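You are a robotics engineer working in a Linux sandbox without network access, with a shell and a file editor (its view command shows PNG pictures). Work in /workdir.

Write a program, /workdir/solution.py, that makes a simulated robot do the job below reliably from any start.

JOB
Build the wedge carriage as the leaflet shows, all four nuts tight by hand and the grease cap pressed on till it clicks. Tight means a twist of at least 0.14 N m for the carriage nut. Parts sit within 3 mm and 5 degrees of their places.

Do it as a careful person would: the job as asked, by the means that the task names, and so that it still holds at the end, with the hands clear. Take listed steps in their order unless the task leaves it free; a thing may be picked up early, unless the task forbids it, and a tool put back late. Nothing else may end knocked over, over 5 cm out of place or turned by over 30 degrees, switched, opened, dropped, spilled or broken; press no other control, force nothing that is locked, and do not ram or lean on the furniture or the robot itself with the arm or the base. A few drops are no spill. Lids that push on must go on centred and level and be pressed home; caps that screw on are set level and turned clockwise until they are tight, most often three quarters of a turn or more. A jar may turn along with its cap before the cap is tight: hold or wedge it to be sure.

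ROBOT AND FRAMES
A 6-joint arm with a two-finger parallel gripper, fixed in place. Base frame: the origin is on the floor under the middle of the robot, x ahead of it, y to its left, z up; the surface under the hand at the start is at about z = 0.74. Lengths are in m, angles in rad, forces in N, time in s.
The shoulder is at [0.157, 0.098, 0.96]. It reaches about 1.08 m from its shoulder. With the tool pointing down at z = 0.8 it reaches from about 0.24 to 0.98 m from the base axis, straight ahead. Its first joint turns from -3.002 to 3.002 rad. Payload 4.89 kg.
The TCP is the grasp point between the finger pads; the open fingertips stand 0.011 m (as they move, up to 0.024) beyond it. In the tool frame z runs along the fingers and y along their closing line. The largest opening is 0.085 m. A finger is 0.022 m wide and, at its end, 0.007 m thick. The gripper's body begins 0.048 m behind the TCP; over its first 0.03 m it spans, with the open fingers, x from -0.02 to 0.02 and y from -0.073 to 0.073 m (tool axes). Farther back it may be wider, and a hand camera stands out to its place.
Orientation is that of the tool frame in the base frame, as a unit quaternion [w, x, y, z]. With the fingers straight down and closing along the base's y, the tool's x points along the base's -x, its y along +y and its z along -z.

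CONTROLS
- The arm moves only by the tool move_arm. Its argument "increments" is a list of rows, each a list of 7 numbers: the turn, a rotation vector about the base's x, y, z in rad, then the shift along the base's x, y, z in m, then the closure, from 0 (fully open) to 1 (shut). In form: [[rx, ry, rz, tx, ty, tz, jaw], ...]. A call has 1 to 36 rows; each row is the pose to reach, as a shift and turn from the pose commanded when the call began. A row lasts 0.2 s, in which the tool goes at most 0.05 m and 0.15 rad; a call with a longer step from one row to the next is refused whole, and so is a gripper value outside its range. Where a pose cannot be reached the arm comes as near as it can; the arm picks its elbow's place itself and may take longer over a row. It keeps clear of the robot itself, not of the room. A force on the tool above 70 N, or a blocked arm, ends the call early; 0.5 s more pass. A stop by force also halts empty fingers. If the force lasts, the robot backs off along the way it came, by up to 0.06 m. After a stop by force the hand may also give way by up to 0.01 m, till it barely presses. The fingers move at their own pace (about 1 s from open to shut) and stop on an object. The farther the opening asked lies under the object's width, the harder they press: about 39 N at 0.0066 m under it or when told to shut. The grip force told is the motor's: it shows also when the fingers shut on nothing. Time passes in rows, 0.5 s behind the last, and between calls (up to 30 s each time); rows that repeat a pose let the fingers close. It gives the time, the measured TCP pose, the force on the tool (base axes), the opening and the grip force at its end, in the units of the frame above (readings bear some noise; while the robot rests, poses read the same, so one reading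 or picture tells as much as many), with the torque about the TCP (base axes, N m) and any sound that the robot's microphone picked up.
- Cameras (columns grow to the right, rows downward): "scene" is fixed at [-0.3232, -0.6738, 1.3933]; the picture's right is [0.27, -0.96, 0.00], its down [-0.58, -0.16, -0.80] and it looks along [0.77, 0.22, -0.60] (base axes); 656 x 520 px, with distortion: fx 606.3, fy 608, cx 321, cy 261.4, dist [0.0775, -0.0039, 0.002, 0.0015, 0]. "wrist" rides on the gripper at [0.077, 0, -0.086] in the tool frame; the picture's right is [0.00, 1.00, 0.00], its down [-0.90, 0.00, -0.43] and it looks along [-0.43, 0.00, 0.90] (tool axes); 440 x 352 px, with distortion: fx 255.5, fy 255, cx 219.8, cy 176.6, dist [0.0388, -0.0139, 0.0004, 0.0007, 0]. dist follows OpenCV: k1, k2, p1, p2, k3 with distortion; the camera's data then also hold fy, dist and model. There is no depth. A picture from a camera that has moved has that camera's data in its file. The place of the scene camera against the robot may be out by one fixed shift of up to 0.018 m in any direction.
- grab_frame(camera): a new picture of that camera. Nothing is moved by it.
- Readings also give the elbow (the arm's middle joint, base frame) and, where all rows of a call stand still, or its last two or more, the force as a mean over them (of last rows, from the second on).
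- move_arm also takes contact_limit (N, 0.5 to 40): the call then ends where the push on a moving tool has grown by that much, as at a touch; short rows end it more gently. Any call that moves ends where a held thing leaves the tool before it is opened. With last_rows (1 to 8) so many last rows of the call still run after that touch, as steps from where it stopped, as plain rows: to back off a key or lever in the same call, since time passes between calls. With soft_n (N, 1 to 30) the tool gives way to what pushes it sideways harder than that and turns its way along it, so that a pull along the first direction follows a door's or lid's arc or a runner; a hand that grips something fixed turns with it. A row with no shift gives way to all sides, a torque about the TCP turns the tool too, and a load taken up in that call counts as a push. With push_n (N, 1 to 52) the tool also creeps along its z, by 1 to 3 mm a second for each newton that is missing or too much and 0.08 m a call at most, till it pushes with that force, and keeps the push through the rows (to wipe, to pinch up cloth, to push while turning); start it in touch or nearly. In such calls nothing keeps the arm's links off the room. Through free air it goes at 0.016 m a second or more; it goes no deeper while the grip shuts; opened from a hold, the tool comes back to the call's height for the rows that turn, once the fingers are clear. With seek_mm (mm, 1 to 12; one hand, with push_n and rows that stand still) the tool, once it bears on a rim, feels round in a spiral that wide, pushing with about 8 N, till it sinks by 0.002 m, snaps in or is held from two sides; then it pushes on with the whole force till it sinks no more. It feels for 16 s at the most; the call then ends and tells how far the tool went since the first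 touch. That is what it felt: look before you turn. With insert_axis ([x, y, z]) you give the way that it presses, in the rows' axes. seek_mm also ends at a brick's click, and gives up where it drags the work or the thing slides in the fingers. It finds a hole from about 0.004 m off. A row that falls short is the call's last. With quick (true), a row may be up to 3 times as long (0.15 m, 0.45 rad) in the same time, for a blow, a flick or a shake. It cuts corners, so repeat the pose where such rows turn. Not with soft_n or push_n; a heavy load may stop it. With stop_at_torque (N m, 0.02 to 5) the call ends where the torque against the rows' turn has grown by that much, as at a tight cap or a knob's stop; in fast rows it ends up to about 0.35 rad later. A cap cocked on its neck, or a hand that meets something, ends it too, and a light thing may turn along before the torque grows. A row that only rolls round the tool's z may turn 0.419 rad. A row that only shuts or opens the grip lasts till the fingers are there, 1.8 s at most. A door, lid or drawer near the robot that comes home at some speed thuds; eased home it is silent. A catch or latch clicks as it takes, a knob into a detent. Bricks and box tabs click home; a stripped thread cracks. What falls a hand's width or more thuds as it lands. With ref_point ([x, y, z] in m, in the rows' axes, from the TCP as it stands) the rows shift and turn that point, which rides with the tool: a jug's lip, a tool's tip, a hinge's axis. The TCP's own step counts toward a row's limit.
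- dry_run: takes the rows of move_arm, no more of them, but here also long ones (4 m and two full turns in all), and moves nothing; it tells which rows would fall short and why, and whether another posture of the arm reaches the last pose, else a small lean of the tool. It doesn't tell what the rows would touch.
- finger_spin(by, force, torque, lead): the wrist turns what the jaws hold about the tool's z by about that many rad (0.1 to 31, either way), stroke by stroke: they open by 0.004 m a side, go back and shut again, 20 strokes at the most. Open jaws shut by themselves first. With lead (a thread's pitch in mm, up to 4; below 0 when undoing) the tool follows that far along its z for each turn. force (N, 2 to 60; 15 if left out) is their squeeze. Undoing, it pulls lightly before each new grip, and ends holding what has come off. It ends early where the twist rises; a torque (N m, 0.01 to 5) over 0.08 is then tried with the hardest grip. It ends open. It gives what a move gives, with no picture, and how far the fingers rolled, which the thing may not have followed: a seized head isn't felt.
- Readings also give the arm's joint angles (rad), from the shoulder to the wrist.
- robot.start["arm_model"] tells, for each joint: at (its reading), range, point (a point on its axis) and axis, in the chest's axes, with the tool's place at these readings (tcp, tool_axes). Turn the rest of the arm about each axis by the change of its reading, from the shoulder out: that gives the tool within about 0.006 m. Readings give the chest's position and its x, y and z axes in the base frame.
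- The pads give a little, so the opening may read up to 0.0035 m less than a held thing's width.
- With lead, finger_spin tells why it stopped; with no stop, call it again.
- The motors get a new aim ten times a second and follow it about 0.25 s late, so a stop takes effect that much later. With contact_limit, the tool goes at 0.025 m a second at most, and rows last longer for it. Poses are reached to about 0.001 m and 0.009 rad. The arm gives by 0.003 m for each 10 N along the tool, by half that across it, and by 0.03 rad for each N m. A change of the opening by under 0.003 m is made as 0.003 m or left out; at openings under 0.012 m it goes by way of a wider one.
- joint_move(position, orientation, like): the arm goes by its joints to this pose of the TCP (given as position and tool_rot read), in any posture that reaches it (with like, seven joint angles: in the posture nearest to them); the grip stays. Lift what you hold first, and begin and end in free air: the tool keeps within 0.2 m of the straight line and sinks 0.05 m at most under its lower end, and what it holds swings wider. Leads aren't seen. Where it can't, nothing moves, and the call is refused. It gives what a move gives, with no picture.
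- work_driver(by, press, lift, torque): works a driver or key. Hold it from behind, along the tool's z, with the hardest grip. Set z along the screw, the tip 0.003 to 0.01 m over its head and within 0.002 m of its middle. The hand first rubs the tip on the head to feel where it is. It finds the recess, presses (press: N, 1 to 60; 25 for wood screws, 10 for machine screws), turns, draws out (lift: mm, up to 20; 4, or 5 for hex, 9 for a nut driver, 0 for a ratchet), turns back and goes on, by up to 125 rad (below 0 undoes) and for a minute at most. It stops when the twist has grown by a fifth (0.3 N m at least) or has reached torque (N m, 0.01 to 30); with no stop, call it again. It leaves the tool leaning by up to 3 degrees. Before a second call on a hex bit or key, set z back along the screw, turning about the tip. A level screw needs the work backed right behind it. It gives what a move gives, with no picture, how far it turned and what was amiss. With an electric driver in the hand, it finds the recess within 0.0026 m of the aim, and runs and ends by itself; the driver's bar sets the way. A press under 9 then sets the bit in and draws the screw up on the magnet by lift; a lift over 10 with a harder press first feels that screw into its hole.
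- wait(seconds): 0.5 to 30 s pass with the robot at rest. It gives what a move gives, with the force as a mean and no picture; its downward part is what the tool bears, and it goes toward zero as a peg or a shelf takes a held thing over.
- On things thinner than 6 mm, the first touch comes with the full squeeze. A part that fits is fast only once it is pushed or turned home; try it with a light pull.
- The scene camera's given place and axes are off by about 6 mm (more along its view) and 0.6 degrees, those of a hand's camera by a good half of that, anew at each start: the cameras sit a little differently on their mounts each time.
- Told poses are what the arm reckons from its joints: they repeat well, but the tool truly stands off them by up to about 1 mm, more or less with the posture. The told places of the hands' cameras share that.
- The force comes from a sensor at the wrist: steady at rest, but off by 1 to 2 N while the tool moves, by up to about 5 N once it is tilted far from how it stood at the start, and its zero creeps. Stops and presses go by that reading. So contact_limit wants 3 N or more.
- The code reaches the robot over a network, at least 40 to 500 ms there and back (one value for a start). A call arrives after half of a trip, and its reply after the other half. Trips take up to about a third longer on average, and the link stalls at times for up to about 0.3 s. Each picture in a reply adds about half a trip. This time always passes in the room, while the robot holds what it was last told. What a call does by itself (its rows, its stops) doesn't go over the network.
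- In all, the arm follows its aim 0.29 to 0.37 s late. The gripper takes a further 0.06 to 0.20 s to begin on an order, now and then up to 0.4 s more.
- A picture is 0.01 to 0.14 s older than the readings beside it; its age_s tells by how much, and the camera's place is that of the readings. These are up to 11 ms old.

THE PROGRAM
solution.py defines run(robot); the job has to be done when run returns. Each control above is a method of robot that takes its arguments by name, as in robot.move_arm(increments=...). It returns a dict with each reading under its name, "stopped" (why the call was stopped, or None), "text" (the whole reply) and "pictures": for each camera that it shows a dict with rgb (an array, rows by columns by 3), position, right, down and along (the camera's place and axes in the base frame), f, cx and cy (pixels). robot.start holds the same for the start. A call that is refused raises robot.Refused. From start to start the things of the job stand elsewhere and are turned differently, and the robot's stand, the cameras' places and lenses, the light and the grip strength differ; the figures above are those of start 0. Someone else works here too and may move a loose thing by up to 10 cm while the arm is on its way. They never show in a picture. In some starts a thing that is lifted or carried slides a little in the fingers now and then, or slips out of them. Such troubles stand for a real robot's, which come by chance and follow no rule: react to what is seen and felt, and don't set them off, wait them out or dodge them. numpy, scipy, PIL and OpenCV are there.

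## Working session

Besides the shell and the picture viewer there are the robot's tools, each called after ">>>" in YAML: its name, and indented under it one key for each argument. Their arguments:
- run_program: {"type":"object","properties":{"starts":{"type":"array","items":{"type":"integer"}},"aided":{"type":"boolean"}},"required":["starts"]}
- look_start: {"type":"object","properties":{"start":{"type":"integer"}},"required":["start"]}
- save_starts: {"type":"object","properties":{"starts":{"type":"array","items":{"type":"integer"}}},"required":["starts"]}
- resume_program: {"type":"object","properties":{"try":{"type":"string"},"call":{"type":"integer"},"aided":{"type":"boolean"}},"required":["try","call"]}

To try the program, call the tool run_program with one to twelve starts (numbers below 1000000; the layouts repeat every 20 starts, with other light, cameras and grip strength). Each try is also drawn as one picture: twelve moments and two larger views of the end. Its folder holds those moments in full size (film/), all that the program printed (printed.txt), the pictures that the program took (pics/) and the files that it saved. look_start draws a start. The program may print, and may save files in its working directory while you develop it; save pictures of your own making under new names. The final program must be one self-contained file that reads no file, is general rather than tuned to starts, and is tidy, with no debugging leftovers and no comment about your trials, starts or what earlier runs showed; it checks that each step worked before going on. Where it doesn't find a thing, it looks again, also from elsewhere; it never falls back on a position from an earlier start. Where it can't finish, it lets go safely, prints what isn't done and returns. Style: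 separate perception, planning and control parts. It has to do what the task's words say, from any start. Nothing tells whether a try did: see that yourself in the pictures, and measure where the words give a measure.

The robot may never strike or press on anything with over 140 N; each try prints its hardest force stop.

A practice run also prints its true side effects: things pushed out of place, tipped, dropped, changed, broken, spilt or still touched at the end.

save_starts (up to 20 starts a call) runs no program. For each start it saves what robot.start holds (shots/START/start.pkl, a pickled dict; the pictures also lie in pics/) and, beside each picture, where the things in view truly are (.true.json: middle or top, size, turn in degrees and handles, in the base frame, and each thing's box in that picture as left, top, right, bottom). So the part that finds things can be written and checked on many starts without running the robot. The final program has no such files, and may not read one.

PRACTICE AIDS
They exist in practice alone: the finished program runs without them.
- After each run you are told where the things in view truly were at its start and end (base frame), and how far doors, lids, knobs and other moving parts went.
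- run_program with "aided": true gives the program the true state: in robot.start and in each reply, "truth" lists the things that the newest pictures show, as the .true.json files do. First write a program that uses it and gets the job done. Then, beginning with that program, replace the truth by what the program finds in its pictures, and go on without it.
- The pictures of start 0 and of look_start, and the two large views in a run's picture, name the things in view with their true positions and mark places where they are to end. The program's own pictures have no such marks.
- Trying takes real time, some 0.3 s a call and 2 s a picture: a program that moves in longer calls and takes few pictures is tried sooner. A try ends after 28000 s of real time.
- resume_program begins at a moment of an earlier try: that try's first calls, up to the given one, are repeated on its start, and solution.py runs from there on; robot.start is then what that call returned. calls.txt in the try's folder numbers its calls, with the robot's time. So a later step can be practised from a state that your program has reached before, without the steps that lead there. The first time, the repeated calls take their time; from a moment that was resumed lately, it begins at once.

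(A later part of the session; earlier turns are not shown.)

```bash
cd /workdir; cat src/a_parts.py src/b_see.py
```

```text
"""Builds the wedge carriage: pads, dowels, shims, spacers, keepers, washers, nuts, bush, cap.

Sections: geometry, the parts, perception, planning, control, the job.
Lengths are in m and angles in rad. A pose is a 4 x 4 matrix; a part's frame has its origin in
the middle of its underside, z along its axis and x along its length.
"""
import copy
import functools
import itertools
from dataclasses import dataclass, replace

import cv2
import numpy as np
from scipy import ndimage
from scipy.spatial.transform import Rotation

MM = 0.001
DEG = np.pi / 180
UP = np.array([0.0, 0.0, 1.0])
SIDES = (-1, 1)


# ======================================================================================
# Geometry
# ======================================================================================

def turn(vector):
    return Rotation.from_rotvec(vector).as_matrix()


def turn_of(axes):
    return Rotation.from_matrix(axes).as_rotvec()


def unit(vector):
    return vector / (np.linalg.norm(vector) + 1e-12)


def turn_between(a, b):
    """The shortest turn, as a vector, from one direction to another."""
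    axis = np.cross(a, b)
    return unit(axis) * np.arctan2(np.linalg.norm(axis), a @ b)


def make_pose(place=(0, 0, 0), axes=None):
    pose = np.eye(4)
    pose[:3, 3] = place
    if axes is not None:
        pose[:3, :3] = axes
    return pose


def flat_pose(x, y, z, yaw=0.0):
    return make_pose((x, y, z), turn(yaw * UP))


def shifted(pose, by):
    return make_pose(pose[:3, 3] + by, pose[:3, :3])


def carry(pose, points):
    """Points given in a pose's frame, in the frame around it."""
    return np.asarray(points) @ pose[:3, :3].T + pose[:3, 3]


def inverse(pose):
    return make_pose(-pose[:3, 3] @ pose[:3, :3], pose[:3, :3].T)


def difference(pose, other):
    """The shift and the turn that lead from the other pose to this one."""
    return np.r_[(pose - other)[:3, 3], turn_of(pose[:3, :3] @ other[:3, :3].T)]


def heading(yaw):
    return np.array([np.cos(yaw), np.sin(yaw), 0.0])


def bearing(vector):
    return float(np.arctan2(vector[1], vector[0]))


def wrap(angle, period=2 * np.pi):
    return (angle + period / 2) % period - period / 2


def apart(a, b):
    """The distance of two points, seen from above."""
    return float(np.hypot(a[0] - b[0], a[1] - b[1]))


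def ring(radius, z, x=0.0, y=0.0, corners=32):
    angles = np.arange(corners) * 2 * np.pi / corners
    return np.c_[x + radius * np.cos(angles), y + radius * np.sin(angles), np.full(corners, z)]


def drum(radius, low, high, corners=32):
    return np.vstack([ring(radius, z, corners=corners) for z in (low, high)])


def block(length, width, low, high, x=0.0, y=0.0):
    return np.array([(x + i * length / 2, y + j * width / 2, z)
                     for z in (low, high) for i, j in ((-1, -1), (1, -1), (1, 1), (-1, 1))])


@dataclass
class Solid:
    """A box or a cylinder about the origin of its pose."""
    pose: np.ndarray
    half: np.ndarray
    round: bool = False

    def at(self, pose):
        return Solid(pose @ self.pose, self.half, self.round)

    @property
    def corners(self):
        x, y, z = self.half
        return carry(self.pose, drum(x, -z, z, 16) if self.round else block(2 * x, 2 * y, -z, z))

    def distances(self, points):
        """How far points are from it; below zero inside."""
        local = abs((np.asarray(points) - self.pose[:3, 3]) @ self.pose[:3, :3])
        if self.round:
            local[..., 0] = np.hypot(local[..., 0], local[..., 1])
            local[..., 1] = -1
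        beyond = local - self.half
        return np.linalg.norm(np.maximum(beyond, 0), axis=-1) + np.minimum(beyond.max(-1), 0)


class Obstacles:
    def __init__(self, solids):
        self.solids = solids
        self.low, self.high = (np.array([bound(solid.corners, 0) for solid in solids]) for bound in (np.min, np.max))

    def least(self, points, radii=0.0, above=-np.inf):
        """How near spheres come to the solids that reach above some height; 0.03 at the most."""
        low, high = (points.T - radii).min(1) - 0.03, (points.T + radii).max(1) + 0.03
        near = (self.low < high).all(1) & (self.high > low).all(1) & (self.high[:, 2] > above)
        return min([0.03] + [(self.solids[index].distances(points) - radii).min() for index in np.flatnonzero(near)])

    def gap(self, points, radii=0.0):
        """The same for the solids that reach up to the spheres."""
        return self.least(points, radii, (points[:, 2] - radii).min() - 0.5 * MM)

    def lowered(self, thing):
        """A thing moved straight up or down till it rests on the solids."""
        skin, by = thing.skin, 8 * MM
        for _ in range(12):
            by -= max(self.least(skin + by * UP), 0)
        return thing.at(make_pose(by * UP))


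def box(length, width, low, high, x=0.0, y=0.0):
    return Solid(make_pose((x, y, (low + high) / 2)), np.array([length, width, high - low]) / 2)


def post(radius, low, high, x=0.0, y=0.0):
    return Solid(make_pose((x, y, (low + high) / 2)), np.array([radius, radius, (high - low) / 2]), True)


# ======================================================================================
# The parts
# ======================================================================================

# A pixel's tone is (warmth, redness, lightness), all against the wood's. A cue tells which
# way the tone changes from beside a face onto it.
COLD, GOLD, RED = (-1.0, 0.0, 0.0), (1.0, 0.0, 0.0), (0.0, 1.0, 0.0)
LIGHT, DARK, ANY = (0.0, 0.0, 1.0), (0.0, 0.0, -0.6), (0.0, 0.0, 0.0)


@dataclass
class Face:
    """A convex piece whose outline shows in a picture. A mark lies flat on another piece."""
    corners: np.ndarray
    cue: tuple
    mark: bool = False


@dataclass(eq=False)
class Kind:
    """A kind of thing. Upright steel mirrors the wood in its sides, so only its top is a face."""
    name: str
    colour: str
    body: list
    faces: list
    period: float = 0.0     # the turn about z after which it looks the same; 0 if round
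    width: float = 0.0      # across the fingers
    tips: tuple = ()        # how far over its underside the fingertips hold it, the best first
    holds: tuple = (0.0,)   # how far from its middle it can be held without swinging
    straddle: float = 0.0   # the opening with which the fingertips press on its top
    toppled: tuple = ()     # the tilts at which it can rest other than upright
    sides: list = None      # its faces when it rests so
    steady: float = 0.0     # the tilt from which it still settles upright

    def corners(self):
        return np.vstack([solid.corners for solid in self.body])

    @property
    def height(self):
        return self.corners[:, 2].max()

    @property
    def is_bar(self):
        return self.body[0].half[0] > 0.04

    @property
    def reversible(self):
        return np.pi not in self.toppled


def holes(xs, y, z, radius, cue=DARK):
    return [Face(ring(radius, z, x, y), cue, mark=True) for x in xs]


def with_ends(corners):
    """A prism's outline, and those of its two ends."""
    return [Face(corners, ANY), *[Face(end, ANY, mark=True) for end in np.split(corners, 2)]]


HEAVY_HOLDS = tuple(np.array([0, -8, 8, -20, 20]) * MM)
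LIGHT_HOLDS = HEAVY_HOLDS + (-36 * MM, 36 * MM)
BENCH_Z = 0.74
PLATE_TOP, STUD_TOP = 16 * MM, 59 * MM
STUD_X, STUD_Y, POCKET_X = 108 * MM, 48 * MM, 72 * MM
STUDS = [(i * STUD_X, j * STUD_Y) for i in (-1, 1) for j in (-1, 1)]
BORE, NIPPLE = (0.0, 100 * MM), (36 * MM, 100 * MM)
KEEPER_HOLES_Y = 8 * MM
BOARD_TOP, RACK_TOP = 14 * MM, 22 * MM
PEGS = [(-47.5 * MM, y * MM) for y in (-84, -28, 28, 84)]
RACKS = [(60.5 * MM, 0.0), (114.5 * MM, 0.0)]

PLATE = Kind(
    "carriage plate", "blue",
    [box(0.25, 0.15, 0, PLATE_TOP), box(0.096, 0.08, 0, PLATE_TOP, 0, 0.085),
     post(6 * MM, 0, 28 * MM, *NIPPLE), *[post(5 * MM, 0, STUD_TOP, *at) for at in STUDS]],
    [Face(block(0.25, 0.15, 0, PLATE_TOP), COLD), Face(block(0.096, 0.08, 0, PLATE_TOP, 0, 0.085), COLD),
     *holes([BORE[0]], BORE[1], PLATE_TOP, 14.15 * MM), *holes([-STUD_X, STUD_X], 0, PLATE_TOP, 5.1 * MM)],
    period=2 * np.pi)
BOARD = Kind(
    "board", "wood",
    [box(0.275, 0.23, 0, BOARD_TOP), *[box(0.1, 0.007, 0, RACK_TOP, 0.0875, y) for y in (-0.024, 0.024)],
     *[post(0.005, 0, 0.03, *at) for at in PEGS], *[post(0.008, 0, RACK_TOP, *at) for at in PEGS]],
    [Face(block(0.275, 0.23, BOARD_TOP, BOARD_TOP), ANY)], period=2 * np.pi)
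SLOPE = make_pose((0, 0, 0.005), turn((60 * DEG, 0, 0)))
LEAFLET = Kind(
    "leaflet", "grey",
    [box(0.43, 0.31, -0.06, 0.004, 0, 0.15).at(SLOPE), box(0.43, 0.12, 0, 0.2, 0, 0.18)],
    [Face(carry(SLOPE, block(0.42, 0.297, 0, 0, 0, 0.1485)), COLD)], period=2 * np.pi)

PAD = Kind(
    "wear pad", "white", [box(0.11, 0.03, 0, 12.5 * MM)],
    [Face(block(0.11, 0.03, 0, 12.3 * MM), LIGHT)],
    period=np.pi, width=0.03, tips=(6.5 * MM,), holds=LIGHT_HOLDS, steady=55 * DEG)
DOWEL = Kind(
    "dowel pin", "grey", [post(5 * MM, 0, 28 * MM)],
    [Face(ring(4.7 * MM, 27.8 * MM), COLD)],
    width=0.01, tips=(13 * MM,), toppled=(90 * DEG,), sides=with_ends(drum(5 * MM, 0, 27.8 * MM)), steady=5 * DEG)
SHIM = Kind(
    "brass shim", "gold", [box(0.14, 0.026, 0, 1.5 * MM)],
    [Face(block(0.14, 0.026, 0.5 * MM, 1.5 * MM), ANY), *holes([-STUD_Y, 0, STUD_Y], 0, 1.5 * MM, 5.5 * MM, ANY)],
    period=np.pi, width=0.026, tips=(-3 * MM, 0.7 * MM), holds=LIGHT_HOLDS, straddle=0.025, steady=55 * DEG)
SPACER = Kind(
    "spacer bar", "grey", [box(0.14, 0.026, 0, 18 * MM)],
    [Face(block(0.14, 0.026, 17.8 * MM, 17.8 * MM), COLD), *holes([-STUD_Y, 0, STUD_Y], 0, 17.6 * MM, 5.35 * MM)],
    period=np.pi, width=0.026, tips=(7.5 * MM,), holds=HEAVY_HOLDS, steady=45 * DEG,
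    sides=[*with_ends(block(0.14, 0.026, 0, 17.8 * MM)), *holes([-STUD_Y, 0, STUD_Y], 0, 17.6 * MM, 5.35 * MM),
           *holes([-STUD_Y, 0, STUD_Y], 0, 0, 5.35 * MM)])
KEEPER = Kind(
    "keeper bar", "red", [box(0.14, 0.042, 0, 0.01)],
    [Face(block(0.14, 0.042, 0, 0.01), RED), *holes([-STUD_Y, STUD_Y], KEEPER_HOLES_Y, 9.8 * MM, 5.5 * MM)],
    period=2 * np.pi, width=0.042, tips=(2 * MM,), holds=HEAVY_HOLDS, steady=55 * DEG)
WASHER = Kind(
    "washer", "grey", [post(12.5 * MM, 0, 4 * MM)],
    [Face(drum(12.4 * MM, 0.5 * MM, 4 * MM), COLD)],
    width=0.025, tips=(-2 * MM, 0.7 * MM), straddle=0.015, steady=55 * DEG,
    sides=[Face(drum(12.4 * MM, 0, 4 * MM), ANY), *holes([0], 0, 4 * MM, 5.4 * MM), *holes([0], 0, 0, 5.4 * MM)])
NUT = Kind(
    "nut", "grey", [post(9.3 * MM, 0, 0.01)],
    [Face(ring(9.85 * MM, 0.01, corners=6), COLD), *holes([0], 0, 0.01, 5.25 * MM)],
    period=np.pi / 3, width=0.017, tips=(2.5 * MM,), toppled=(90 * DEG,), steady=40 * DEG,
    sides=[*with_ends(drum(9.8 * MM, 0, 0.01, 6)), *holes([0], 0, 0.01, 5.25 * MM), *holes([0], 0, 0, 5.25 * MM)])
BUSH = Kind(
    "flanged bush", "gold", [post(18 * MM, 15 * MM, 23 * MM), post(14 * MM, 0, 15 * MM)],
    [Face(ring(17.8 * MM, 22.7 * MM), ANY), *holes([0], 0, 22.7 * MM, 10.1 * MM)],
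    width=0.036, tips=(13 * MM,), straddle=0.021, toppled=(75 * DEG, np.pi), steady=25 * DEG,
    sides=[Face(drum(18 * MM, 15 * MM, 23 * MM), ANY), Face(drum(14 * MM, 0, 15 * MM), ANY),
           *holes([0], 0, 23 * MM, 10.1 * MM, ANY), *holes([0], 0, 0, 10.1 * MM, ANY)])
CAP = Kind(
    "grease cap", "gold", [post(6.5 * MM, 0, 13 * MM)],
    [Face(drum(6.5 * MM, 0, 12.7 * MM), GOLD)],
    width=0.013, tips=(4 * MM,), toppled=(90 * DEG, np.pi), steady=20 * DEG,
    sides=[Face(drum(6.5 * MM, 0, 12.7 * MM), GOLD), *holes([0], 0, 0, 3.5 * MM)])


@dataclass(eq=False)
class Thing:
    kind: Kind
    pose: np.ndarray
    worth: float = 1.0      # how much it looks like its kind

    @property
    def middle(self):
        return carry(self.pose, (0, 0, self.kind.height / 2))

    @property
    def tilt(self):
        return float(np.arccos(np.clip(self.pose[2, 2], -1, 1)))

    @property
    def upright(self):
        return self.tilt < 3 * DEG

    @property
    def solids(self):
        return [solid.at(self.pose) for solid in self.kind.body]

    @property
    def corners(self):
        return carry(self.pose, self.kind.corners)

    def at(self, pose):
        return Thing(self.kind, pose @ self.pose, self.worth)

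    def righted(self, up=UP):
        """The same part with its z up, if its two ends are alike."""
        flip = make_pose(self.kind.height * UP, turn((0, np.pi, 0)))
        return Thing(self.kind, self.pose @ flip, self.worth) if self.kind.reversible and self.pose[:3, 2] @ up < 0 else self

    @property
    def skin(self):
        """Points on it, close enough to each other to tell what it would touch."""
        corners = self.corners
        if not self.kind.is_bar:
            return corners[::2]
        lines = [corners[[i, j]] for i, j in ((0, 1), (3, 2), (4, 5), (7, 6))]
        return np.vstack([np.linspace(*line, 21) for line in lines + [(lines[0] + lines[1]) / 2]])

    @property
    def faces(self):
        return self.kind.faces if self.upright or not self.kind.sides else self.kind.sides


def resting(kind, tilt):
    """A part's pose when it rests with this tilt on the level z = 0, its middle over the origin."""
    axes = turn((0, tilt, 0)) @ turn(UP * (30 * DEG if tilt and kind is NUT else 0))
    corners = (kind.sides[0].corners if tilt and kind is NUT else kind.corners) @ axes.T
    return make_pose((-axes[0, 2] * kind.height / 2, 0, -corners[:, 2].min()), axes)


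@dataclass(eq=False)
class Slot:
    """A part's place on the plate. Heights are those of the part's underside over the bench."""
    kind: Kind
    pose: np.ndarray
    mouth: float            # the height at which it begins to go in or on
    short: float = 0.0      # the last bit, which it is dropped, pressed or screwed

    @property
    def seat(self):
        return self.pose[2, 3]


SLOTS = [
    *[Slot(PAD, flat_pose(side * POCKET_X, 0, 11 * MM, np.pi / 2), PLATE_TOP) for side in SIDES],
    *[Slot(DOWEL, flat_pose(side * STUD_X, 0, 3.6 * MM), PLATE_TOP, 4.5 * MM) for side in SIDES],
    *[Slot(SHIM, flat_pose(side * STUD_X, 0, PLATE_TOP, np.pi / 2), STUD_TOP, 12 * MM) for side in SIDES],
    *[Slot(SPACER, flat_pose(side * STUD_X, 0, 17.5 * MM, np.pi / 2), STUD_TOP) for side in SIDES],
    *[Slot(KEEPER, flat_pose(side * (STUD_X - KEEPER_HOLES_Y), 0, 35.5 * MM, -side * np.pi / 2), STUD_TOP)
      for side in SIDES],
    *[Slot(WASHER, flat_pose(*at, 45.5 * MM), STUD_TOP, 4 * MM) for at in STUDS],
    *[Slot(NUT, flat_pose(*at, 50.2 * MM), STUD_TOP, 8 * MM) for at in STUDS],
    Slot(BUSH, flat_pose(*BORE, 0.5 * MM), PLATE_TOP, 9.2 * MM),
    Slot(CAP, flat_pose(*NIPPLE, 19.4 * MM), 28 * MM, 1.8 * MM)]
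PUSH_FITS = (DOWEL, BUSH, CAP)
THIN = (SHIM, WASHER)


# ======================================================================================
# Perception
# ======================================================================================

def finger_reach(opening):
    """How far the fingertips stand beyond the TCP at this opening."""
< truncated lines 386-538 >
...or k in (-0.7, 0.7)) / 2
    strength = np.linalg.norm(colour[:, 8:-2] - colour[:, 2:-8], axis=2)
    cues = np.array([f.cue for f in faces])[face]
    suits = (((tone[:, :-10] - tone[:, 10:]) * cues[:, None]).sum(2) > 0.06) | ~cues.any(1)[:, None]
    offsets = offsets[5:-5]
    before, here, after = strength[:, :-2], strength[:, 1:-1], strength[:, 2:]
    peaks = (here >= before) & (here > after) & (here > 6) & suits[:, 1:-1]
    worth = peaks * here * np.exp(-0.5 * (offsets[1:-1] / reach) ** 2)
    best, rows = worth.argmax(1), np.arange(len(points))
    a, b, c = before[rows, best], here[rows, best], after[rows, best]
    offset = offsets[1:-1][best] + 0.125 * (a - c) / np.minimum(a - 2 * b + c, -1e-6)
    hit = worth[rows, best] > 0
    return Edges(points[hit], (pixels + offset[:, None] * normals)[hit], normals[hit], face[hit], face, total)


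def nudged(pose, change, pivot=(0, 0, 0)):
    """A pose shifted by change[:3] and turned by change[3:] about a point of its own."""
    centre = carry(pose, pivot)
    axes = turn(change[3:])
    return make_pose(centre + change[:3] + axes @ (pose[:3, 3] - centre), axes @ pose[:3, :3])


def robust_solve(errors, count, softness):
    """Gauss-Newton over unknowns scaled to their expected size; far-off errors count little."""
    x = np.zeros(count)
    for _ in range(4):
        now = errors(x)
        slope = np.column_stack([(errors(x + 1e-3 * step) - now) / 1e-3 for step in np.eye(count)])
        weight = 1 / (1 + (now / softness) ** 2)
        x -= np.linalg.solve(slope.T @ (slope * weight[:, None]) + np.eye(count), slope.T @ (weight * now) + x)
    return x


@dataclass
class Fit:
    pose: np.ndarray
    match: float        # the share of the outline in view that lies on edges
    worst: float        # the same for the face that does worst
    seen: float         # the share of the outline that is in view
    points: int         # how many points of it are

    @property
    def worth(self):
        return (0.7 * self.match + 0.3 * self.worst) * min(1.0, 0.4 + self.seen, 0.5 + self.points / 70)


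def fit_shape(faces, pose, pictures, spread, reaches=(6, 3, 1.5, 1.5)):
    """Moves a pose till the outline lies on the edges; spread says how free its six axes are."""
    spread = np.asarray(spread, float)
    free = np.diag(spread)[:, spread > 0]
    pivot = faces[0].corners.mean(0)
    start, change = pose, np.zeros(free.shape[1])
    for reach in reaches:
        edges = [find_edges(faces, pose, picture, reach) for picture in pictures]

        def errors(x):
            tried = nudged(start, free @ (change + x), pivot)
            return np.concatenate([e.errors(p, tried) for e, p in zip(edges, pictures)] + [change + x])

        change = change + robust_solve(errors, len(change), max(0.35, reach / 4))
        pose = nudged(start, free @ change, pivot)
    good = np.concatenate([e.face[abs(e.errors(p, pose)) < 0.9] for e, p in zip(edges, pictures)])
    tried = np.concatenate([e.tried for e in edges])
    shares = [np.sum(good == k) / np.sum(tried == k) for k in set(tried) if np.sum(tried == k) >= 8]
    return Fit(pose, len(good) / max(len(tried), 1), min(shares, default=0.0),
               len(tried) / max(sum(e.total for e in edges), 1), len(tried))


def fit_mount(plate, pictures):
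    """The camera's true pose on the hand, and the plate's, from pictures of the plate."""
    mount = inverse(pictures[0].tool) @ pictures[0].pose
    spread = np.array([0.01, 0.01, 0.004, 0, 0, 0.05, 0.01, 0.01, 0.01, 0.02, 0.02, 0.02])
    for reach in (8, 5, 3, 1.5, 1.5):
        edges = [find_edges(PLATE.faces, plate, picture, reach) for picture in pictures]

        def errors(x):
            there, camera = nudged(plate, (x * spread)[:6]), nudged(mount, (x * spread)[6:])
            return np.concatenate([e.errors(p, there, p.tool @ camera) for e, p in zip(edges, pictures)])

        change = robust_solve(errors, 12, max(0.35, reach / 3)) * spread
        plate, mount = nudged(plate, change[:6]), nudged(mount, change[6:])
        for picture in pictures:
            picture.pose = picture.tool @ mount
    good = sum(np.sum(abs(e.errors(p, plate)) < 0.9) for e, p in zip(edges, pictures))
    return mount, plate, good / sum(len(e.tried) for e in edges)


# ---- maps of the bench ----------------------------------------------------------------

def ramp(value, low, high):
    return np.clip((value - low) / (high - low), 0, 1)


def colours(tone):
    """How much each pixel is of each colour, from 0 to 1."""
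    warmth, redness, lightness = tone[..., 0], tone[..., 1], tone[..., 2]
    lit = ramp(lightness, -1.5, -1.0)
    red = ramp(redness, 0.25, 0.45)
    return {"blue": ramp(-warmth, 0.5, 0.62),
            "grey": ramp(-warmth, 0.14, 0.34) * lit,
            "white": ramp(-warmth, 0.2, 0.34) * ramp(lightness, 0.1, 0.4),
            "red": red,
            "gold": ramp(warmth, 0.16, 0.36) * (1 - red) * lit,
            "wood": ramp(-abs(warmth), -0.22, -0.13) * (1 - red) * lit,
            "dark": ramp(-lightness, 0.6, 1.2)}


class TopView:
    """Pictures laid over each other on one level, so that what lies on that level is sharp."""

    def __init__(self, pictures, centre, half, z, cell):
        self.z, self.cell = z, cell
        self.corner, self.size = np.asarray(centre[:2]) - half, int(2 * half / cell)
        total = {name: np.zeros((self.size, self.size), np.float32) for name in colours(np.zeros(3))}
        weights = np.zeros((self.size, self.size), np.float32)
        for picture in pictures:
            reach = 1.5 * (picture.place[2] - z)
            low, high = (np.clip((picture.place[:2] + side * reach - self.corner) / cell, 0, self.size).astype(int)
                         for side in SIDES)
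            if (high - low).min() < 2:
                continue
            area = np.s_[low[1]:high[1], low[0]:high[0]]
            points = self.place_of(*np.mgrid[area])
            pixels, distance = picture.project(points), np.linalg.norm(points - picture.place, axis=2)
            weight = picture.shows(pixels) * (0.3 / distance) ** 4
            weights[area] += weight
            for name, value in colours(sample(picture.tone, pixels)).items():
                total[name][area] += weight * value
        self.maps = {name: np.float16(value / (weights + 1e-12)) for name, value in total.items()}

    def place_of(self, row, column):
        return np.stack([self.corner[0] + column * self.cell, self.corner[1] + row * self.cell, self.z + 0.0 * row], -1)

    def places(self, every=1):
        return self.place_of(*np.mgrid[:self.size:every, :self.size:every])

    def outline(self):
        """That of the bench, as far as it shows."""
        labels, _ = ndimage.label(ndimage.binary_opening(self.maps["wood"] > 0.5, iterations=3))
        cells = np.argwhere(labels == np.bincount(labels[labels > 0]).argmax())
        return cv2.convexHull(np.float32(self.place_of(*cells.T)[:, :2]))

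    def inland(self, place):
        """How far a place lies within the bench's edges."""
        return cv2.pointPolygonTest(self.outline, tuple(place[:2].tolist()), True)

    def footprint(self, hulls, yaw):
        """For a square of cells about their origin, how far each is from these convex pieces."""
        half = int((max(np.hypot(*h[:, :2].T).max() for h in hulls) + 0.014) / self.cell) + 1
        outside = np.ones((2 * half + 1, 2 * half + 1), np.uint8)
        for hull in hulls:
            cells = carry(flat_pose(0, 0, 0, yaw), hull)[:, :2] / self.cell + half
            cv2.fillConvexPoly(outside, cv2.convexHull(np.round(cells * 16).astype(np.int32)), 0, shift=4)
        return ndimage.distance_transform_edt(outside) * self.cell

    def mean(self, colour, mask, against=None):
        """Round each cell, how much of a mask is of this colour, less that of another mask."""
        kernel = mask / mask.sum() - (0 if against is None else against / against.sum())
        return cv2.filter2D(np.float32(self.maps[colour]), -1, np.float32(kernel), borderType=cv2.BORDER_CONSTANT)

    def peaks(self, scores_for, yaws, least, distance, most):
        """(score, place, yaw) where the best of several yaws' scores peaks, best first and no two close."""
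        best, best_yaw = np.zeros((2, self.size, self.size), np.float32)
        for yaw in yaws:
            scores = scores_for(yaw)
            best_yaw[scores > best] = yaw
            np.maximum(best, scores, out=best)
        found = []
        while best.max() > least and len(found) < most:
            row, column = np.unravel_index(best.argmax(), best.shape)
            found.append((float(best[row, column]), self.place_of(row, column), float(best_yaw[row, column])))
            cv2.circle(best, (int(column), int(row)), int(distance / self.cell), 0, -1)
        return found

    def contrast(self, hulls, colour, yaw):
        """Round each cell, how much more a footprint is of this colour than what surrounds it."""
        away = self.footprint(hulls, yaw)
        return self.mean(colour, away == 0, (away > 0.003) & (away < 0.011))


# ---- parts that lie anyhow ------------------------------------------------------------

def strangeness(picture, things):
    """How little each pixel looks like the bench or a known thing that is there, from 0 to 1."""
    def oddness(change):
        return np.maximum(ramp(np.hypot(change[..., 0], 1.5 * change[..., 1]), 0.12, 0.28),
                          ramp(change[..., 2], 0.3, 0.55))

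    strange, hidden = oddness(picture.tone), picture.free == 0
    slabs = [solid for thing in things for solid in thing.solids if not solid.round and thing.kind is not LEAFLET]
    for slab in sorted(slabs, key=lambda slab: -slab.corners[:, 2].max()):
        own, near = picture.covered([slab.corners], 0) & ~hidden, picture.covered([slab.corners])
        if own.any():
            strange[near] = np.minimum(strange[near], oddness(picture.tone[near] - np.median(picture.tone[own], 0)))
            hidden |= own
    motley = [solid.corners for thing in things for solid in thing.solids if solid.round or thing.kind is LEAFLET]
    motley += [carry(thing.pose, face.corners) for thing in things for face in thing.faces if face.mark]
    return strange * ~picture.covered(motley, 1)


def attitudes(kind):
    """Axes that come near every way in which a part can lie, in groups that are hard to tell apart."""
    if kind.is_bar:
        return [[turn(yaw * UP) @ turn((0, pitch, 0)) @ turn((roll, 0, 0))
                 for yaw in np.arange(0, 180, 5) * DEG for pitch in np.arange(-32, 33, 8) * DEG]
                for roll in np.arange(-60, 91, 30) * DEG]
    return [[turn(yaw * UP) @ turn((0, tilt, 0)) @ turn(spin * DEG * UP)]
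            for tilt in np.linspace(0, np.pi, 9)[:5 if kind.reversible else 9]
            for yaw in np.linspace(0, 2 * np.pi, int(14 * np.sin(tilt)) + 1, endpoint=False)
            for spin in ((0, 30) if kind is NUT else (0,))]


@functools.lru_cache(maxsize=None)
def probes(kind):
    """Points about a part's middle, in it and round it, with weights that tell the two apart."""
    reach = abs(kind.corners - (0, 0, kind.height / 2)).max(0)
    spread = np.random.default_rng(0).uniform(-1, 1, (20000, 3)) * (reach + 7 * MM)
    depth = np.min([solid.distances(spread + (0, 0, kind.height / 2)) for solid in kind.body], 0)
    inner, outer = spread[depth < -0.5 * MM][:80], spread[(depth > 4 * MM) & (depth < 7 * MM)][:80]
    return np.vstack([inner, outer]), np.r_[np.full(len(inner), 1 / len(inner)), np.full(len(outer), -0.7 / len(outer))]


class Cloud:
    """For cells over the bench, how far the pictures agree that a stray part of some kind is there."""

    def __init__(self, kind, pictures, layout, centre, half, cell):
        self.kind, self.cell = kind, cell
        self.corner = np.r_[np.asarray(centre[:2]) - half, BENCH_Z - 2 * cell]
        size = int(2 * half / cell)
        cells = np.mgrid[:int(0.085 / cell), :size, :size].reshape(3, -1, size)
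        points = np.float32(self.corner + cell * np.moveaxis(cells[::-1], 0, -1))
        total, count = np.zeros((2, *points.shape[:2]), np.float32)
        for picture in pictures:
            likeness = strangeness(picture, layout.things()) * np.maximum(colours(picture.tone)[kind.colour], 0.5)
            pixels = picture.project(points)
            shown = picture.shows(pixels)
            total += shown * sample(np.float32(likeness), pixels)
            count += shown
        values = (total / np.maximum(count, 2)) ** 2
        for solid in layout.solids():
            near = ((points > solid.corners.min(0)) & (points < solid.corners.max(0))).all(-1)
            values[near] *= solid.distances(points[near]) > -MM
        self.values = values.reshape(-1, size, size)

    def _steps(self, offsets):
        size = self.values.shape[1]
        return np.round(np.asarray(offsets) / self.cell).astype(int) @ (1, size, size * size)

    def scores(self, middles, axes):
        """How well a part with these axes fills the cloud about each of these points."""
        points, weights = probes(self.kind)
        index = self._steps(middles - self.corner)[:, None] + self._steps(points @ axes.T)
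        return self.values.take(index, mode="clip") @ weights

    def seeds(self, most):
        """The places where it is densest, no two on the same part."""
        core, around = round(8 * MM / self.cell), round((2 * self.kind.width + 0.03) / self.cell)
        density = ndimage.uniform_filter(self.values, core) - ndimage.uniform_filter(self.values, (core, around, around))
        flat, found = density.max(0), []
        while flat.max() > 0.04 and len(found) < most:
            row, column = np.unravel_index(flat.argmax(), flat.shape)
            found.append(self.corner + self.cell * np.array([column, row, density[:, row, column].argmax()]))
            cv2.circle(flat, (int(column), int(row)), int((0.045 if self.kind.is_bar else 0.018) / self.cell), 0, -1)
        return found

    def guesses(self, seed):
        """For each group of attitudes the part that best fills the cloud at a seed; the likest of them."""
        steps = np.arange(-66, 67, 6) if self.kind.is_bar else (-6, -3, 0, 3, 6)
        across = (-4, 0, 4) if self.kind.is_bar else steps
        offsets = np.array(list(itertools.product(steps, across, across))) * MM
        found = []
        for group in attitudes(self.kind):
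            scores = np.array([self.scores(seed + offsets @ axes.T, axes) for axes in group])
            which, where = np.unravel_index(scores.argmax(), scores.shape)
            place = seed + group[which] @ (offsets[where] - self.kind.height / 2 * UP)
            found.append(Thing(self.kind, make_pose(place, group[which]), float(scores.max())))
        best = sorted(found, key=lambda thing: -thing.worth)[:10]
        return best + [thing for thing in found if thing.upright and thing not in best]
```

```bash
cd /workdir; sed -n 1,165p src/b_see.py
```

```text
# ======================================================================================
# Perception
# ======================================================================================

def finger_reach(opening):
    """How far the fingertips stand beyond the TCP at this opening."""
    link = 57 * MM
    return 24.3 * MM - link + np.sqrt(link ** 2 - (opening / 2 - 5.3 * MM) ** 2)


def finger_hulls(opening):
    """Convex pieces, in the tool's frame, that hold the fingers and their links."""
    tip, half = finger_reach(opening), opening / 2
    pieces = [[(12, half - 0.6 * MM, tip + MM), (12, half + 9 * MM, tip + MM),
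               (14, half + 17 * MM, tip - 16 * MM), (14, half + 20 * MM, tip - 40 * MM),
               (12, half - 0.6 * MM, tip - 40 * MM)],
              [(20, half - 2 * MM, tip - 42 * MM), (20, half + 26 * MM, tip - 30 * MM),
               (20, 78 * MM, -45 * MM), (20, 78 * MM, -70 * MM), (20, min(half, 22 * MM) - 2 * MM, -70 * MM)]]
    hulls = [np.array([(sign * x * MM, side * y, z) for x, y, z in piece for sign in (-1, 1)])
             for piece in pieces for side in (-1, 1)]
    return hulls + [block(0.04, 0.06, -0.05, -0.06)]


class Picture:
    """A picture of the wrist camera, with the camera's pose and the pixels' tones."""

    def __init__(self, shot, tool, mount, opening):
        self.rgb = shot["rgb"].astype(np.float32)
        self.focal = np.array([shot["f"], shot.get("fy", shot["f"])])
        self.middle = np.array([shot["cx"], shot["cy"]])
        self.dist = np.array(shot.get("dist", np.zeros(5)), float)
        self.tool = tool
        self.pose = tool @ mount
        self.free = np.zeros(self.rgb.shape[:2], np.uint8)
        self.free[3:-3, 3:-3] = 1
        self.free = self.without([carry(tool, hull) for hull in finger_hulls(opening)]).free
        self.tone = self._tones(opening)

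    @property
    def place(self):
        return self.pose[:3, 3]

    def _tones(self, opening):
        """Tones against the wood's, which is told from the floor's by the fingers' grey."""
        logs = np.log(cv2.GaussianBlur(self.rgb, (0, 0), 0.7) + 4)
        tone = np.dstack([logs[..., 0] - logs[..., 2], logs[..., 0] - logs[..., 1], logs.mean(2)])
        pads = [(0.011, side * (opening / 2 + 3 * MM), finger_reach(opening) - back)
                for side in (-1, 1) for back in np.linspace(0.008, 0.032, 12)]
        grey = np.median(sample(tone, self.project(carry(self.tool, pads))), axis=0)
        seen = tone[::3, ::3][self.free[::3, ::3] > 0]
        over = seen - grey
        woody = seen[(abs(over[:, 0] - 0.5) < 0.19) & (abs(over[:, 1] - 0.2) < 0.11) & (over[:, 2] > -0.7)]
        if len(woody) < 0.03 * len(seen):
            return tone - (grey + (0.47, 0.18, 0.27)).astype(np.float32)
        return tone - np.median(woody, axis=0)

    def project(self, points, pose=None):
        """Pixels of points; those far outside the view land outside the picture."""
        pose = self.pose if pose is None else pose
        local = (np.asarray(points) - pose[:3, 3]) @ pose[:3, :3]
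        depth = np.maximum(local[..., 2], np.hypot(local[..., 0], local[..., 1]) / 1.6 + 1e-9)
        x, y = local[..., 0] / depth, local[..., 1] / depth
        k1, k2, p1, p2, k3 = self.dist
        r2 = x * x + y * y
        gain = 1 + r2 * (k1 + r2 * (k2 + r2 * k3))
        return np.stack([x * gain + 2 * p1 * x * y + p2 * (r2 + 2 * x * x),
                         y * gain + p1 * (r2 + 2 * y * y) + 2 * p2 * x * y], -1) * self.focal + self.middle

    def shows(self, pixels):
        return sample(self.free, pixels, cv2.INTER_NEAREST) > 0

    def covered(self, hulls, margin=2):
        """The pixels that these convex pieces cover."""
        mask = np.zeros_like(self.free)
        for hull in hulls:
            outline = cv2.convexHull(np.round(self.project(hull)).astype(np.int32))
            cv2.fillConvexPoly(mask, outline, 1)
            cv2.polylines(mask, [outline], True, 1, max(2 * margin, 1))
        return mask > 0

    def without(self, hulls):
        """The same picture with what lies behind these convex pieces left out."""
        other = copy.copy(self)
        other.free = self.free * ~self.covered(hulls)
        return other

    def from_tool(self):
        """The same picture with the tool's frame as the world: for what the hand holds."""
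        other = copy.copy(self)
        other.pose, other.tool = inverse(self.tool) @ self.pose, np.eye(4)
        return other


def sample(image, pixels, how=cv2.INTER_LINEAR):
    """The image's values at pixels given as an array of shape (n, 2) or (n, m, 2)."""
    grid = np.asarray(pixels, np.float32)
    values = cv2.remap(image, grid if grid.ndim == 3 else grid[None], None, how)
    return values if grid.ndim == 3 else values[0]


# ---- fitting a part's edges -----------------------------------------------------------

def outline_points(faces, pose, picture, spacing=2.5):
    """Points along the edges that show: (in the part's frame, pixels, outward normals, face)."""
    outlines = []
    for face in faces:
        pixels = picture.project(carry(pose, face.corners)).astype(np.float32)
        order = cv2.convexHull(pixels, returnPoints=False).ravel()
        outlines.append((face.corners[order], pixels[order]))
    eye = carry(inverse(pose), picture.place)
    found = []
    for index, (face, (corners, pixels)) in enumerate(zip(faces, outlines)):
        if face.mark and (eye[2] - corners[0, 2]) * (1 if corners[0, 2] > 0 else -1) < 0:
            continue
        steps = np.roll(pixels, -1, 0) - pixels
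        lengths = np.linalg.norm(steps, axis=1) + 1e-6
        ends = np.cumsum(lengths)
        count = int(np.clip(ends[-1] / spacing, 12, 260))
        along = (np.arange(count) + 0.5) * ends[-1] / count
        side = np.searchsorted(ends, along)
        share = 1 - (ends[side] - along) / lengths[side]
        points = corners[side] + share[:, None] * (np.roll(corners, -1, 0) - corners)[side]
        at = picture.project(carry(pose, points))
        normals = steps[side][:, ::-1] * (1, -1) / lengths[side, None]
        keep = np.ones(count, bool)
        for other, (_, cover) in zip(faces, outlines):
            if other is not face and not other.mark and not face.mark:
                keep &= [cv2.pointPolygonTest(cover, tuple(p), True) < -1 for p in at.tolist()]
        found.append((points[keep], at[keep], normals[keep], np.full(keep.sum(), index)))
    return [np.concatenate(column) for column in zip(*found)]


@dataclass
class Edges:
    """Where a picture has edges near a part's outline."""
    points: np.ndarray
    pixels: np.ndarray
    normals: np.ndarray
    face: np.ndarray
    tried: np.ndarray       # the face of each point that was in view
    total: int

    def errors(self, picture, pose, camera=None):
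        return ((picture.project(carry(pose, self.points), camera) - self.pixels) * self.normals).sum(1)


def find_edges(faces, pose, picture, reach):
    """For each outline point, the clearest edge of the right kind within reach pixels of it."""
    points, pixels, normals, face = outline_points(faces, pose, picture)
    total = len(points)
    inside = picture.shows(pixels - normals) & picture.shows(pixels + normals) if total else []
    points, pixels, normals, face = points[inside], pixels[inside], normals[inside], face[inside]
    if not len(points):
        return Edges(points, pixels, normals, face, face, total)
    offsets = np.arange(-reach - 1.5, reach + 1.51, 0.25)
    line = pixels[:, None] + offsets[None, :, None] * normals[:, None]
    sideways = normals[:, None, ::-1] * (1, -1)
    colour = sum(sample(picture.rgb, line + k * sideways, cv2.INTER_CUBIC) for k in (-1, 0, 1)) / 3
    tone = sum(sample(picture.tone, line + k * sideways) for k in (-0.7, 0.7)) / 2
    strength = np.linalg.norm(colour[:, 8:-2] - colour[:, 2:-8], axis=2)
    cues = np.array([f.cue for f in faces])[face]
    suits = (((tone[:, :-10] - tone[:, 10:]) * cues[:, None]).sum(2) > 0.06) | ~cues.any(1)[:, None]
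    offsets = offsets[5:-5]
```

```bash
cd /workdir; cat src/c_find.py
```

```text
# ---- finding things -------------------------------------------------------------------

class Layout:
    """What is known of the bench."""

    def __init__(self):
        self.plate = self.board = self.leaflet = None
        self.loose = []
        self.filled = []
        self.bench = None       # a top view that tells where the bench is

    @property
    def fitted(self):
        return [Thing(slot.kind, self.plate.pose @ slot.pose) for slot in self.filled]

    @property
    def fixtures(self):
        return [thing for thing in (self.plate, self.board, self.leaflet) if thing] + self.fitted

    def things(self, without=None):
        return [thing for thing in self.fixtures + self.loose if thing is not without]

    def solids(self, without=None):
        return [box(4, 4, BENCH_Z - 0.2, BENCH_Z)] + [solid for thing in self.things(without) for solid in thing.solids]

    def known(self, kind):
        """The loose parts of a kind, the likest and handiest first."""
        return sorted((thing for thing in self.loose if thing.kind is kind),
                      key=lambda thing: -thing.worth - 0.3 * thing.upright)

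    def wanted(self, kind):
        return sum(slot.kind is kind and slot not in self.filled for slot in SLOTS)

    def bears(self, places, level):
        """Whether a part can rest on this level at these places."""
        points = np.concatenate([places[..., :2], np.full_like(places[..., :1], BENCH_Z + 5 * MM)], -1)

        def over(thing, margin):
            if thing is None:
                return np.zeros(points.shape[:-1], bool)
            return np.min([solid.distances(points) for solid in thing.solids[:2]], 0) < margin

        if level == RACK_TOP:
            return over(self.board, 0) | (self.board is None)
        if level == BOARD_TOP:
            return over(self.board, 0.002)
        return ~(over(self.board, -0.004) | over(self.plate, -0.004) | over(self.leaflet, 0.003))


def overlaps(thing, others):
    return any(solid.distances(a.middle) < 1.5 * MM
               for other in others for a, b in ((thing, other), (other, thing)) for solid in b.solids)


def distinct(found, others):
    """The finds that aren't in the place of a better one or of another thing, the likest first."""
    kept = []
    for thing in sorted(found, key=lambda thing: -thing.worth):
        if not overlaps(thing, others + kept):
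            kept.append(thing)
    return kept


class Sight:
    """Some pictures of an area of the bench, and what can be found in them."""

    def __init__(self, pictures, centre, half, cell):
        self.pictures, self.centre, self.half, self.cell = pictures, centre, half, cell
        self._views = {}

    def view(self, height, coarse=1):
        cell = self.cell * coarse
        key = round(height / (4 * cell)), coarse
        if key not in self._views:
            self._views[key] = TopView(self.pictures, self.centre, self.half, BENCH_Z + key[0] * 4 * cell, cell)
        return self._views[key]

    def nearest(self, place, count):
        """The pictures that show a place best."""
        showing = [p for p in self.pictures if p.shows(p.project([place]))[0]]
        return sorted(showing, key=lambda p: np.linalg.norm(p.place - place))[:count]

    def plate(self):
        view, hulls = self.view(PLATE_TOP, 3), [face.corners for face in PLATE.faces[:2]]
        scores = functools.partial(view.contrast, hulls, "blue")
        for _, place, yaw in view.peaks(scores, np.arange(0, 360, 6) * DEG, 0.3, 0.1, 4):
            for picture in self.nearest(place, 3):
                fit = fit_shape(PLATE.faces, flat_pose(*place[:2], BENCH_Z, yaw), [picture],
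                                (0.02, 0.02, 0.005, 0.01, 0.01, 0.1), (14, 9, 5, 3, 2))
                if fit.match > 0.6 and fit.seen > 0.5:
                    return Thing(PLATE, flat_pose(*fit.pose[:2, 3], BENCH_Z, bearing(fit.pose[:, 0])))
        return None

    def leaflet(self):
        """Told by its foot: a strip of paper with wood before it and at both ends."""
        view, yaws = self.view(0, 3), np.arange(0, 360, 4) * DEG
        strips = ([block(0.41, 0.012, 0, 0, 0, 0.01)], [block(0.41, 0.01, 0, 0, 0, -0.009)],
                  [block(0.02, 0.02, 0, 0, x, 0.0) for x in (-0.235, 0.235)])

        def scores(yaw):
            paper, before, ends = [view.footprint(strip, yaw) == 0 for strip in strips]
            return view.mean("white", paper) * view.mean("wood", before) * view.mean("wood", ends)

        fits = [fit_shape(LEAFLET.faces, flat_pose(*place[:2], BENCH_Z, yaw), self.nearest(place, 6),
                          (0.02, 0.02, 0, 0, 0, 0.1), (16, 10, 6, 3, 2))
                for _, place, yaw in view.peaks(scores, yaws, 0.1, 0.03, 5) if self.nearest(place, 1)]
        fits = [fit for fit in fits if fit.match > 0.5]
        return Thing(LEAFLET, max(fits, key=lambda fit: fit.match).pose) if fits else None

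    def board(self, shims):
        """Told by a shim on its rack."""
        poses = [shim.pose @ inverse(flat_pose(*rack, RACK_TOP, yaw))
                 for shim in shims for rack in RACKS for yaw in (-np.pi / 2, np.pi / 2)]
        fits = [fit_shape(BOARD.faces, pose, self.nearest(pose[:3, 3], 6), (0.003, 0.003, 0.001, 0, 0, 0.02),
                          (3, 2, 1.5)) for pose in poses if self.nearest(pose[:3, 3], 1)]
        best = max(fits, key=lambda fit: fit.match, default=None)
        return Thing(BOARD, best.pose) if best and best.match > 0.6 else None

    def parts(self, kind, layout):
        """Whatever else looks like a part of this kind that rests on the bench or the board, the likest first."""
        others = [thing for thing in layout.things() if (thing.kind, kind) != (BOARD, WASHER)]
        found = []
        for tilt in (0.0, *kind.toppled):
            rest = resting(kind, tilt)
            hulls = [carry(rest, solid.corners) for solid in kind.body]
            lying = abs(rest[2, 2]) < 0.9
            yaws = np.arange(0, 180, 6 if kind.is_bar else 15) * DEG if kind.is_bar or lying else [0.0]
            height = np.vstack(hulls)[:, 2].max() * (0.7 if lying else 1)
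            for level in [0.0, BOARD_TOP] + [RACK_TOP] * (kind in (SHIM, WASHER)):
                view = self.view(level + height, 2 if kind.is_bar else 1)
                allowed = cv2.resize(np.float32(layout.bears(view.places(3), level)), (view.size, view.size))
                peaks = view.peaks(lambda yaw: view.contrast(hulls, kind.colour, yaw) * allowed, yaws, 0.15, kind.width, 16)
                for score, place, yaw in peaks:
                    ground = flat_pose(*place[:2], BENCH_Z + level, yaw)
                    if not overlaps(Thing(kind, ground @ rest), others) and len(self.nearest(place, 2)) == 2:
                        found.append(self._fitted(kind, ground, rest, self.nearest(place, 4), score))
        return distinct(found, others)

    @staticmethod
    def _fitted(kind, ground, rest, pictures, score):
        lying = abs(rest[2, 2]) < 0.9
        two_ways = kind is KEEPER or lying and kind in (BUSH, CAP)
        spread = (0.003, 0.003, 0.0007, 0, 0, 0.2 if kind.period or lying else 0)
        reaches = (6, 3, 1.5, 1.5) if kind.width > 0.025 or lying else (3, 2, 1.5)
        starts = [ground @ flat_pose(0, 0, 0, extra) @ rest
                  for extra in ((0, np.pi) if two_ways else (0, np.pi / 6) if kind is NUT else (0,))]
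        fit = max((fit_shape(Thing(kind, rest).faces, start, pictures, spread, reaches) for start in starts),
                  key=lambda fit: fit.worth)
        off_level = (fit.pose - starts[0])[2, 3]
        worth = (0.8 * fit.worth + 0.2 * score) * np.interp(abs(off_level), (2 * MM, 5 * MM), (1, 0.6))
        return Thing(kind, shifted(fit.pose, -off_level * UP), worth)

    def strays(self, kind, layout, hints):
        """Whatever else looks like a part of this kind, however it lies, the likest first."""
        cloud = Cloud(kind, self.pictures, layout, self.centre, self.half, max(2.5 * self.cell, 1.5 * MM))
        ground, others = Obstacles(layout.solids()), layout.things()[2:]
        found = []
        for guesses in [cloud.guesses(seed) for seed in cloud.seeds(10)] + [[hint] for hint in hints]:
            hinted = guesses[0] in hints
            if guesses[0].worth < 0.08 or len(self.nearest(guesses[0].middle, 2)) < 2:
                continue
            if not hinted:
                guesses += [ground.lowered(guess) for guess in guesses]
            if kind is KEEPER:
                guesses += [Thing(kind, guess.pose @ flat_pose(0, 0, 0, np.pi)) for guess in guesses]
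            pictures = self.nearest(guesses[0].middle, 4)
            rough = [freely_fitted(guess, pictures, (10, 6, 3) if kind.is_bar else (5, 3)) for guess in guesses]
            for guess in sorted(rough, key=lambda thing: -thing.worth)[:4]:
                thing = freely_fitted(guess, pictures, (5, 3, 3, 1.5, 1.5))
                filled = cloud.scores(thing.middle[None], thing.pose[:3, :3])[0]
                thing.worth *= np.interp(filled, (0, 0.1 if hinted else 0.25), (0.5, 0.95))
                if not hinted:
                    thing.worth *= np.interp(ground.least(thing.skin) / MM, (-6, -2, 2, 6), (0.6, 1, 1, 0.5))
                if hinted or not overlaps(thing, others):
                    found.append(thing)
        return distinct(found, [])

    def find(self, kind, layout, hints):
        """Parts that rest as usual; unless one of them is beyond doubt, also those that lie anyhow."""
        found = self.parts(kind, layout)
        if found and found[0].worth > 0.8:
            return found
        for stray in self.strays(kind, layout, hints):
            twins = [thing for thing in found if np.linalg.norm(thing.middle - stray.middle) < 1.5 * MM
                     and abs(thing.tilt - stray.tilt) < (2 if kind.is_bar else 12) * DEG]
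            if twins:
                twins[0].worth = max(twins[0].worth, stray.worth)
            else:
                found.append(stray)
        return distinct(found, [])

    def take_stock(self, layout):
        """Enters in the layout what lies on the bench."""
        layout.bench = self.view(0, 3)
        layout.leaflet = self.leaflet() or layout.leaflet
        layout.loose = []
        for kind in (SHIM, KEEPER, PAD, SPACER, WASHER, BUSH, NUT, CAP, DOWEL):
            if layout.wanted(kind):
                found = self.parts(kind, layout)
                note("  ", kind.name, " ".join(f"{'' if t.upright else 'L'}{t.worth:.2f}({t.middle[0]:.3f},{t.middle[1]:.3f},{t.middle[2]:.3f})" for t in found[:layout.wanted(kind) + 2]))  #dev
                if kind is SHIM:
                    layout.board = self.board(found[:2]) or layout.board
                layout.loose += [thing for thing in found[:layout.wanted(kind)] if thing.worth > 0.45]


def plain(faces):
    """The same faces for any background."""
    return [Face(face.corners, ANY, face.mark) for face in faces]


def freely_fitted(guess, pictures, reaches):
    """The part that fits the pictures near a guess; a round one that is nearly upright is taken as upright."""
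    kind = guess.kind
    tilt = 0.2 if kind.is_bar or not guess.upright else 0.0
    faces = guess.faces if kind is KEEPER else plain(guess.faces)
    fit = fit_shape(faces, guess.pose, pictures, (0.004, 0.004, 0.006, tilt, tilt, 0.2), reaches)
    thing = Thing(kind, fit.pose, fit.worth).righted()
    if not kind.is_bar and thing.tilt < 8 * DEG:
        thing.pose = flat_pose(*thing.middle - kind.height / 2 * UP, bearing(thing.pose[:, 0]))
    return thing


def held_fit(held, picture, reaches=(4, 2, 1.5, 1.5)):
    """Where a picture shows the part between the fingers. Only a bar shows how it is tilted."""
    picture, kind = picture.from_tool(), held.kind
    if kind.is_bar:
        return fit_shape(plain(kind.faces), held.pose, [picture], (0.004, 0.0004, 0.004, 0.004, 0.06, 0.004), reaches)
    picture.free = np.ones_like(picture.free)
    return fit_shape(plain(kind.faces), held.pose, [picture], (0.003, 0.0004, 0.0005, 0, 0, 0.1 * (kind is NUT)), reaches)


def slid_fit(held, picture):
    """The same for a part that may have slid far."""
    near = held_fit(held, picture)
    if near.match > 0.75:
        return near
    if held.kind.is_bar:
        far = [held_fit(held, picture, (20, 12, 6, 3, 1.5, 1.5))]
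    else:
        far = [held_fit(held.at(make_pose((by * MM, 0, 0))), picture) for by in (-6, -3, 3, 6)]
    best = max(far, key=lambda fit: fit.match)
    return best if best.match > max(near.match + 0.1, 0.6) else near


def image_shift(held, pose, picture):
    """By how many pixels a held part's corners move, on average, if it takes this pose."""
    corners, picture = held.kind.faces[0].corners, picture.from_tool()
    steps = picture.project(carry(pose, corners)) - picture.project(carry(held.pose, corners))
    return np.linalg.norm(steps, axis=1).mean() if held.kind.is_bar else np.linalg.norm(steps.mean(0))
```

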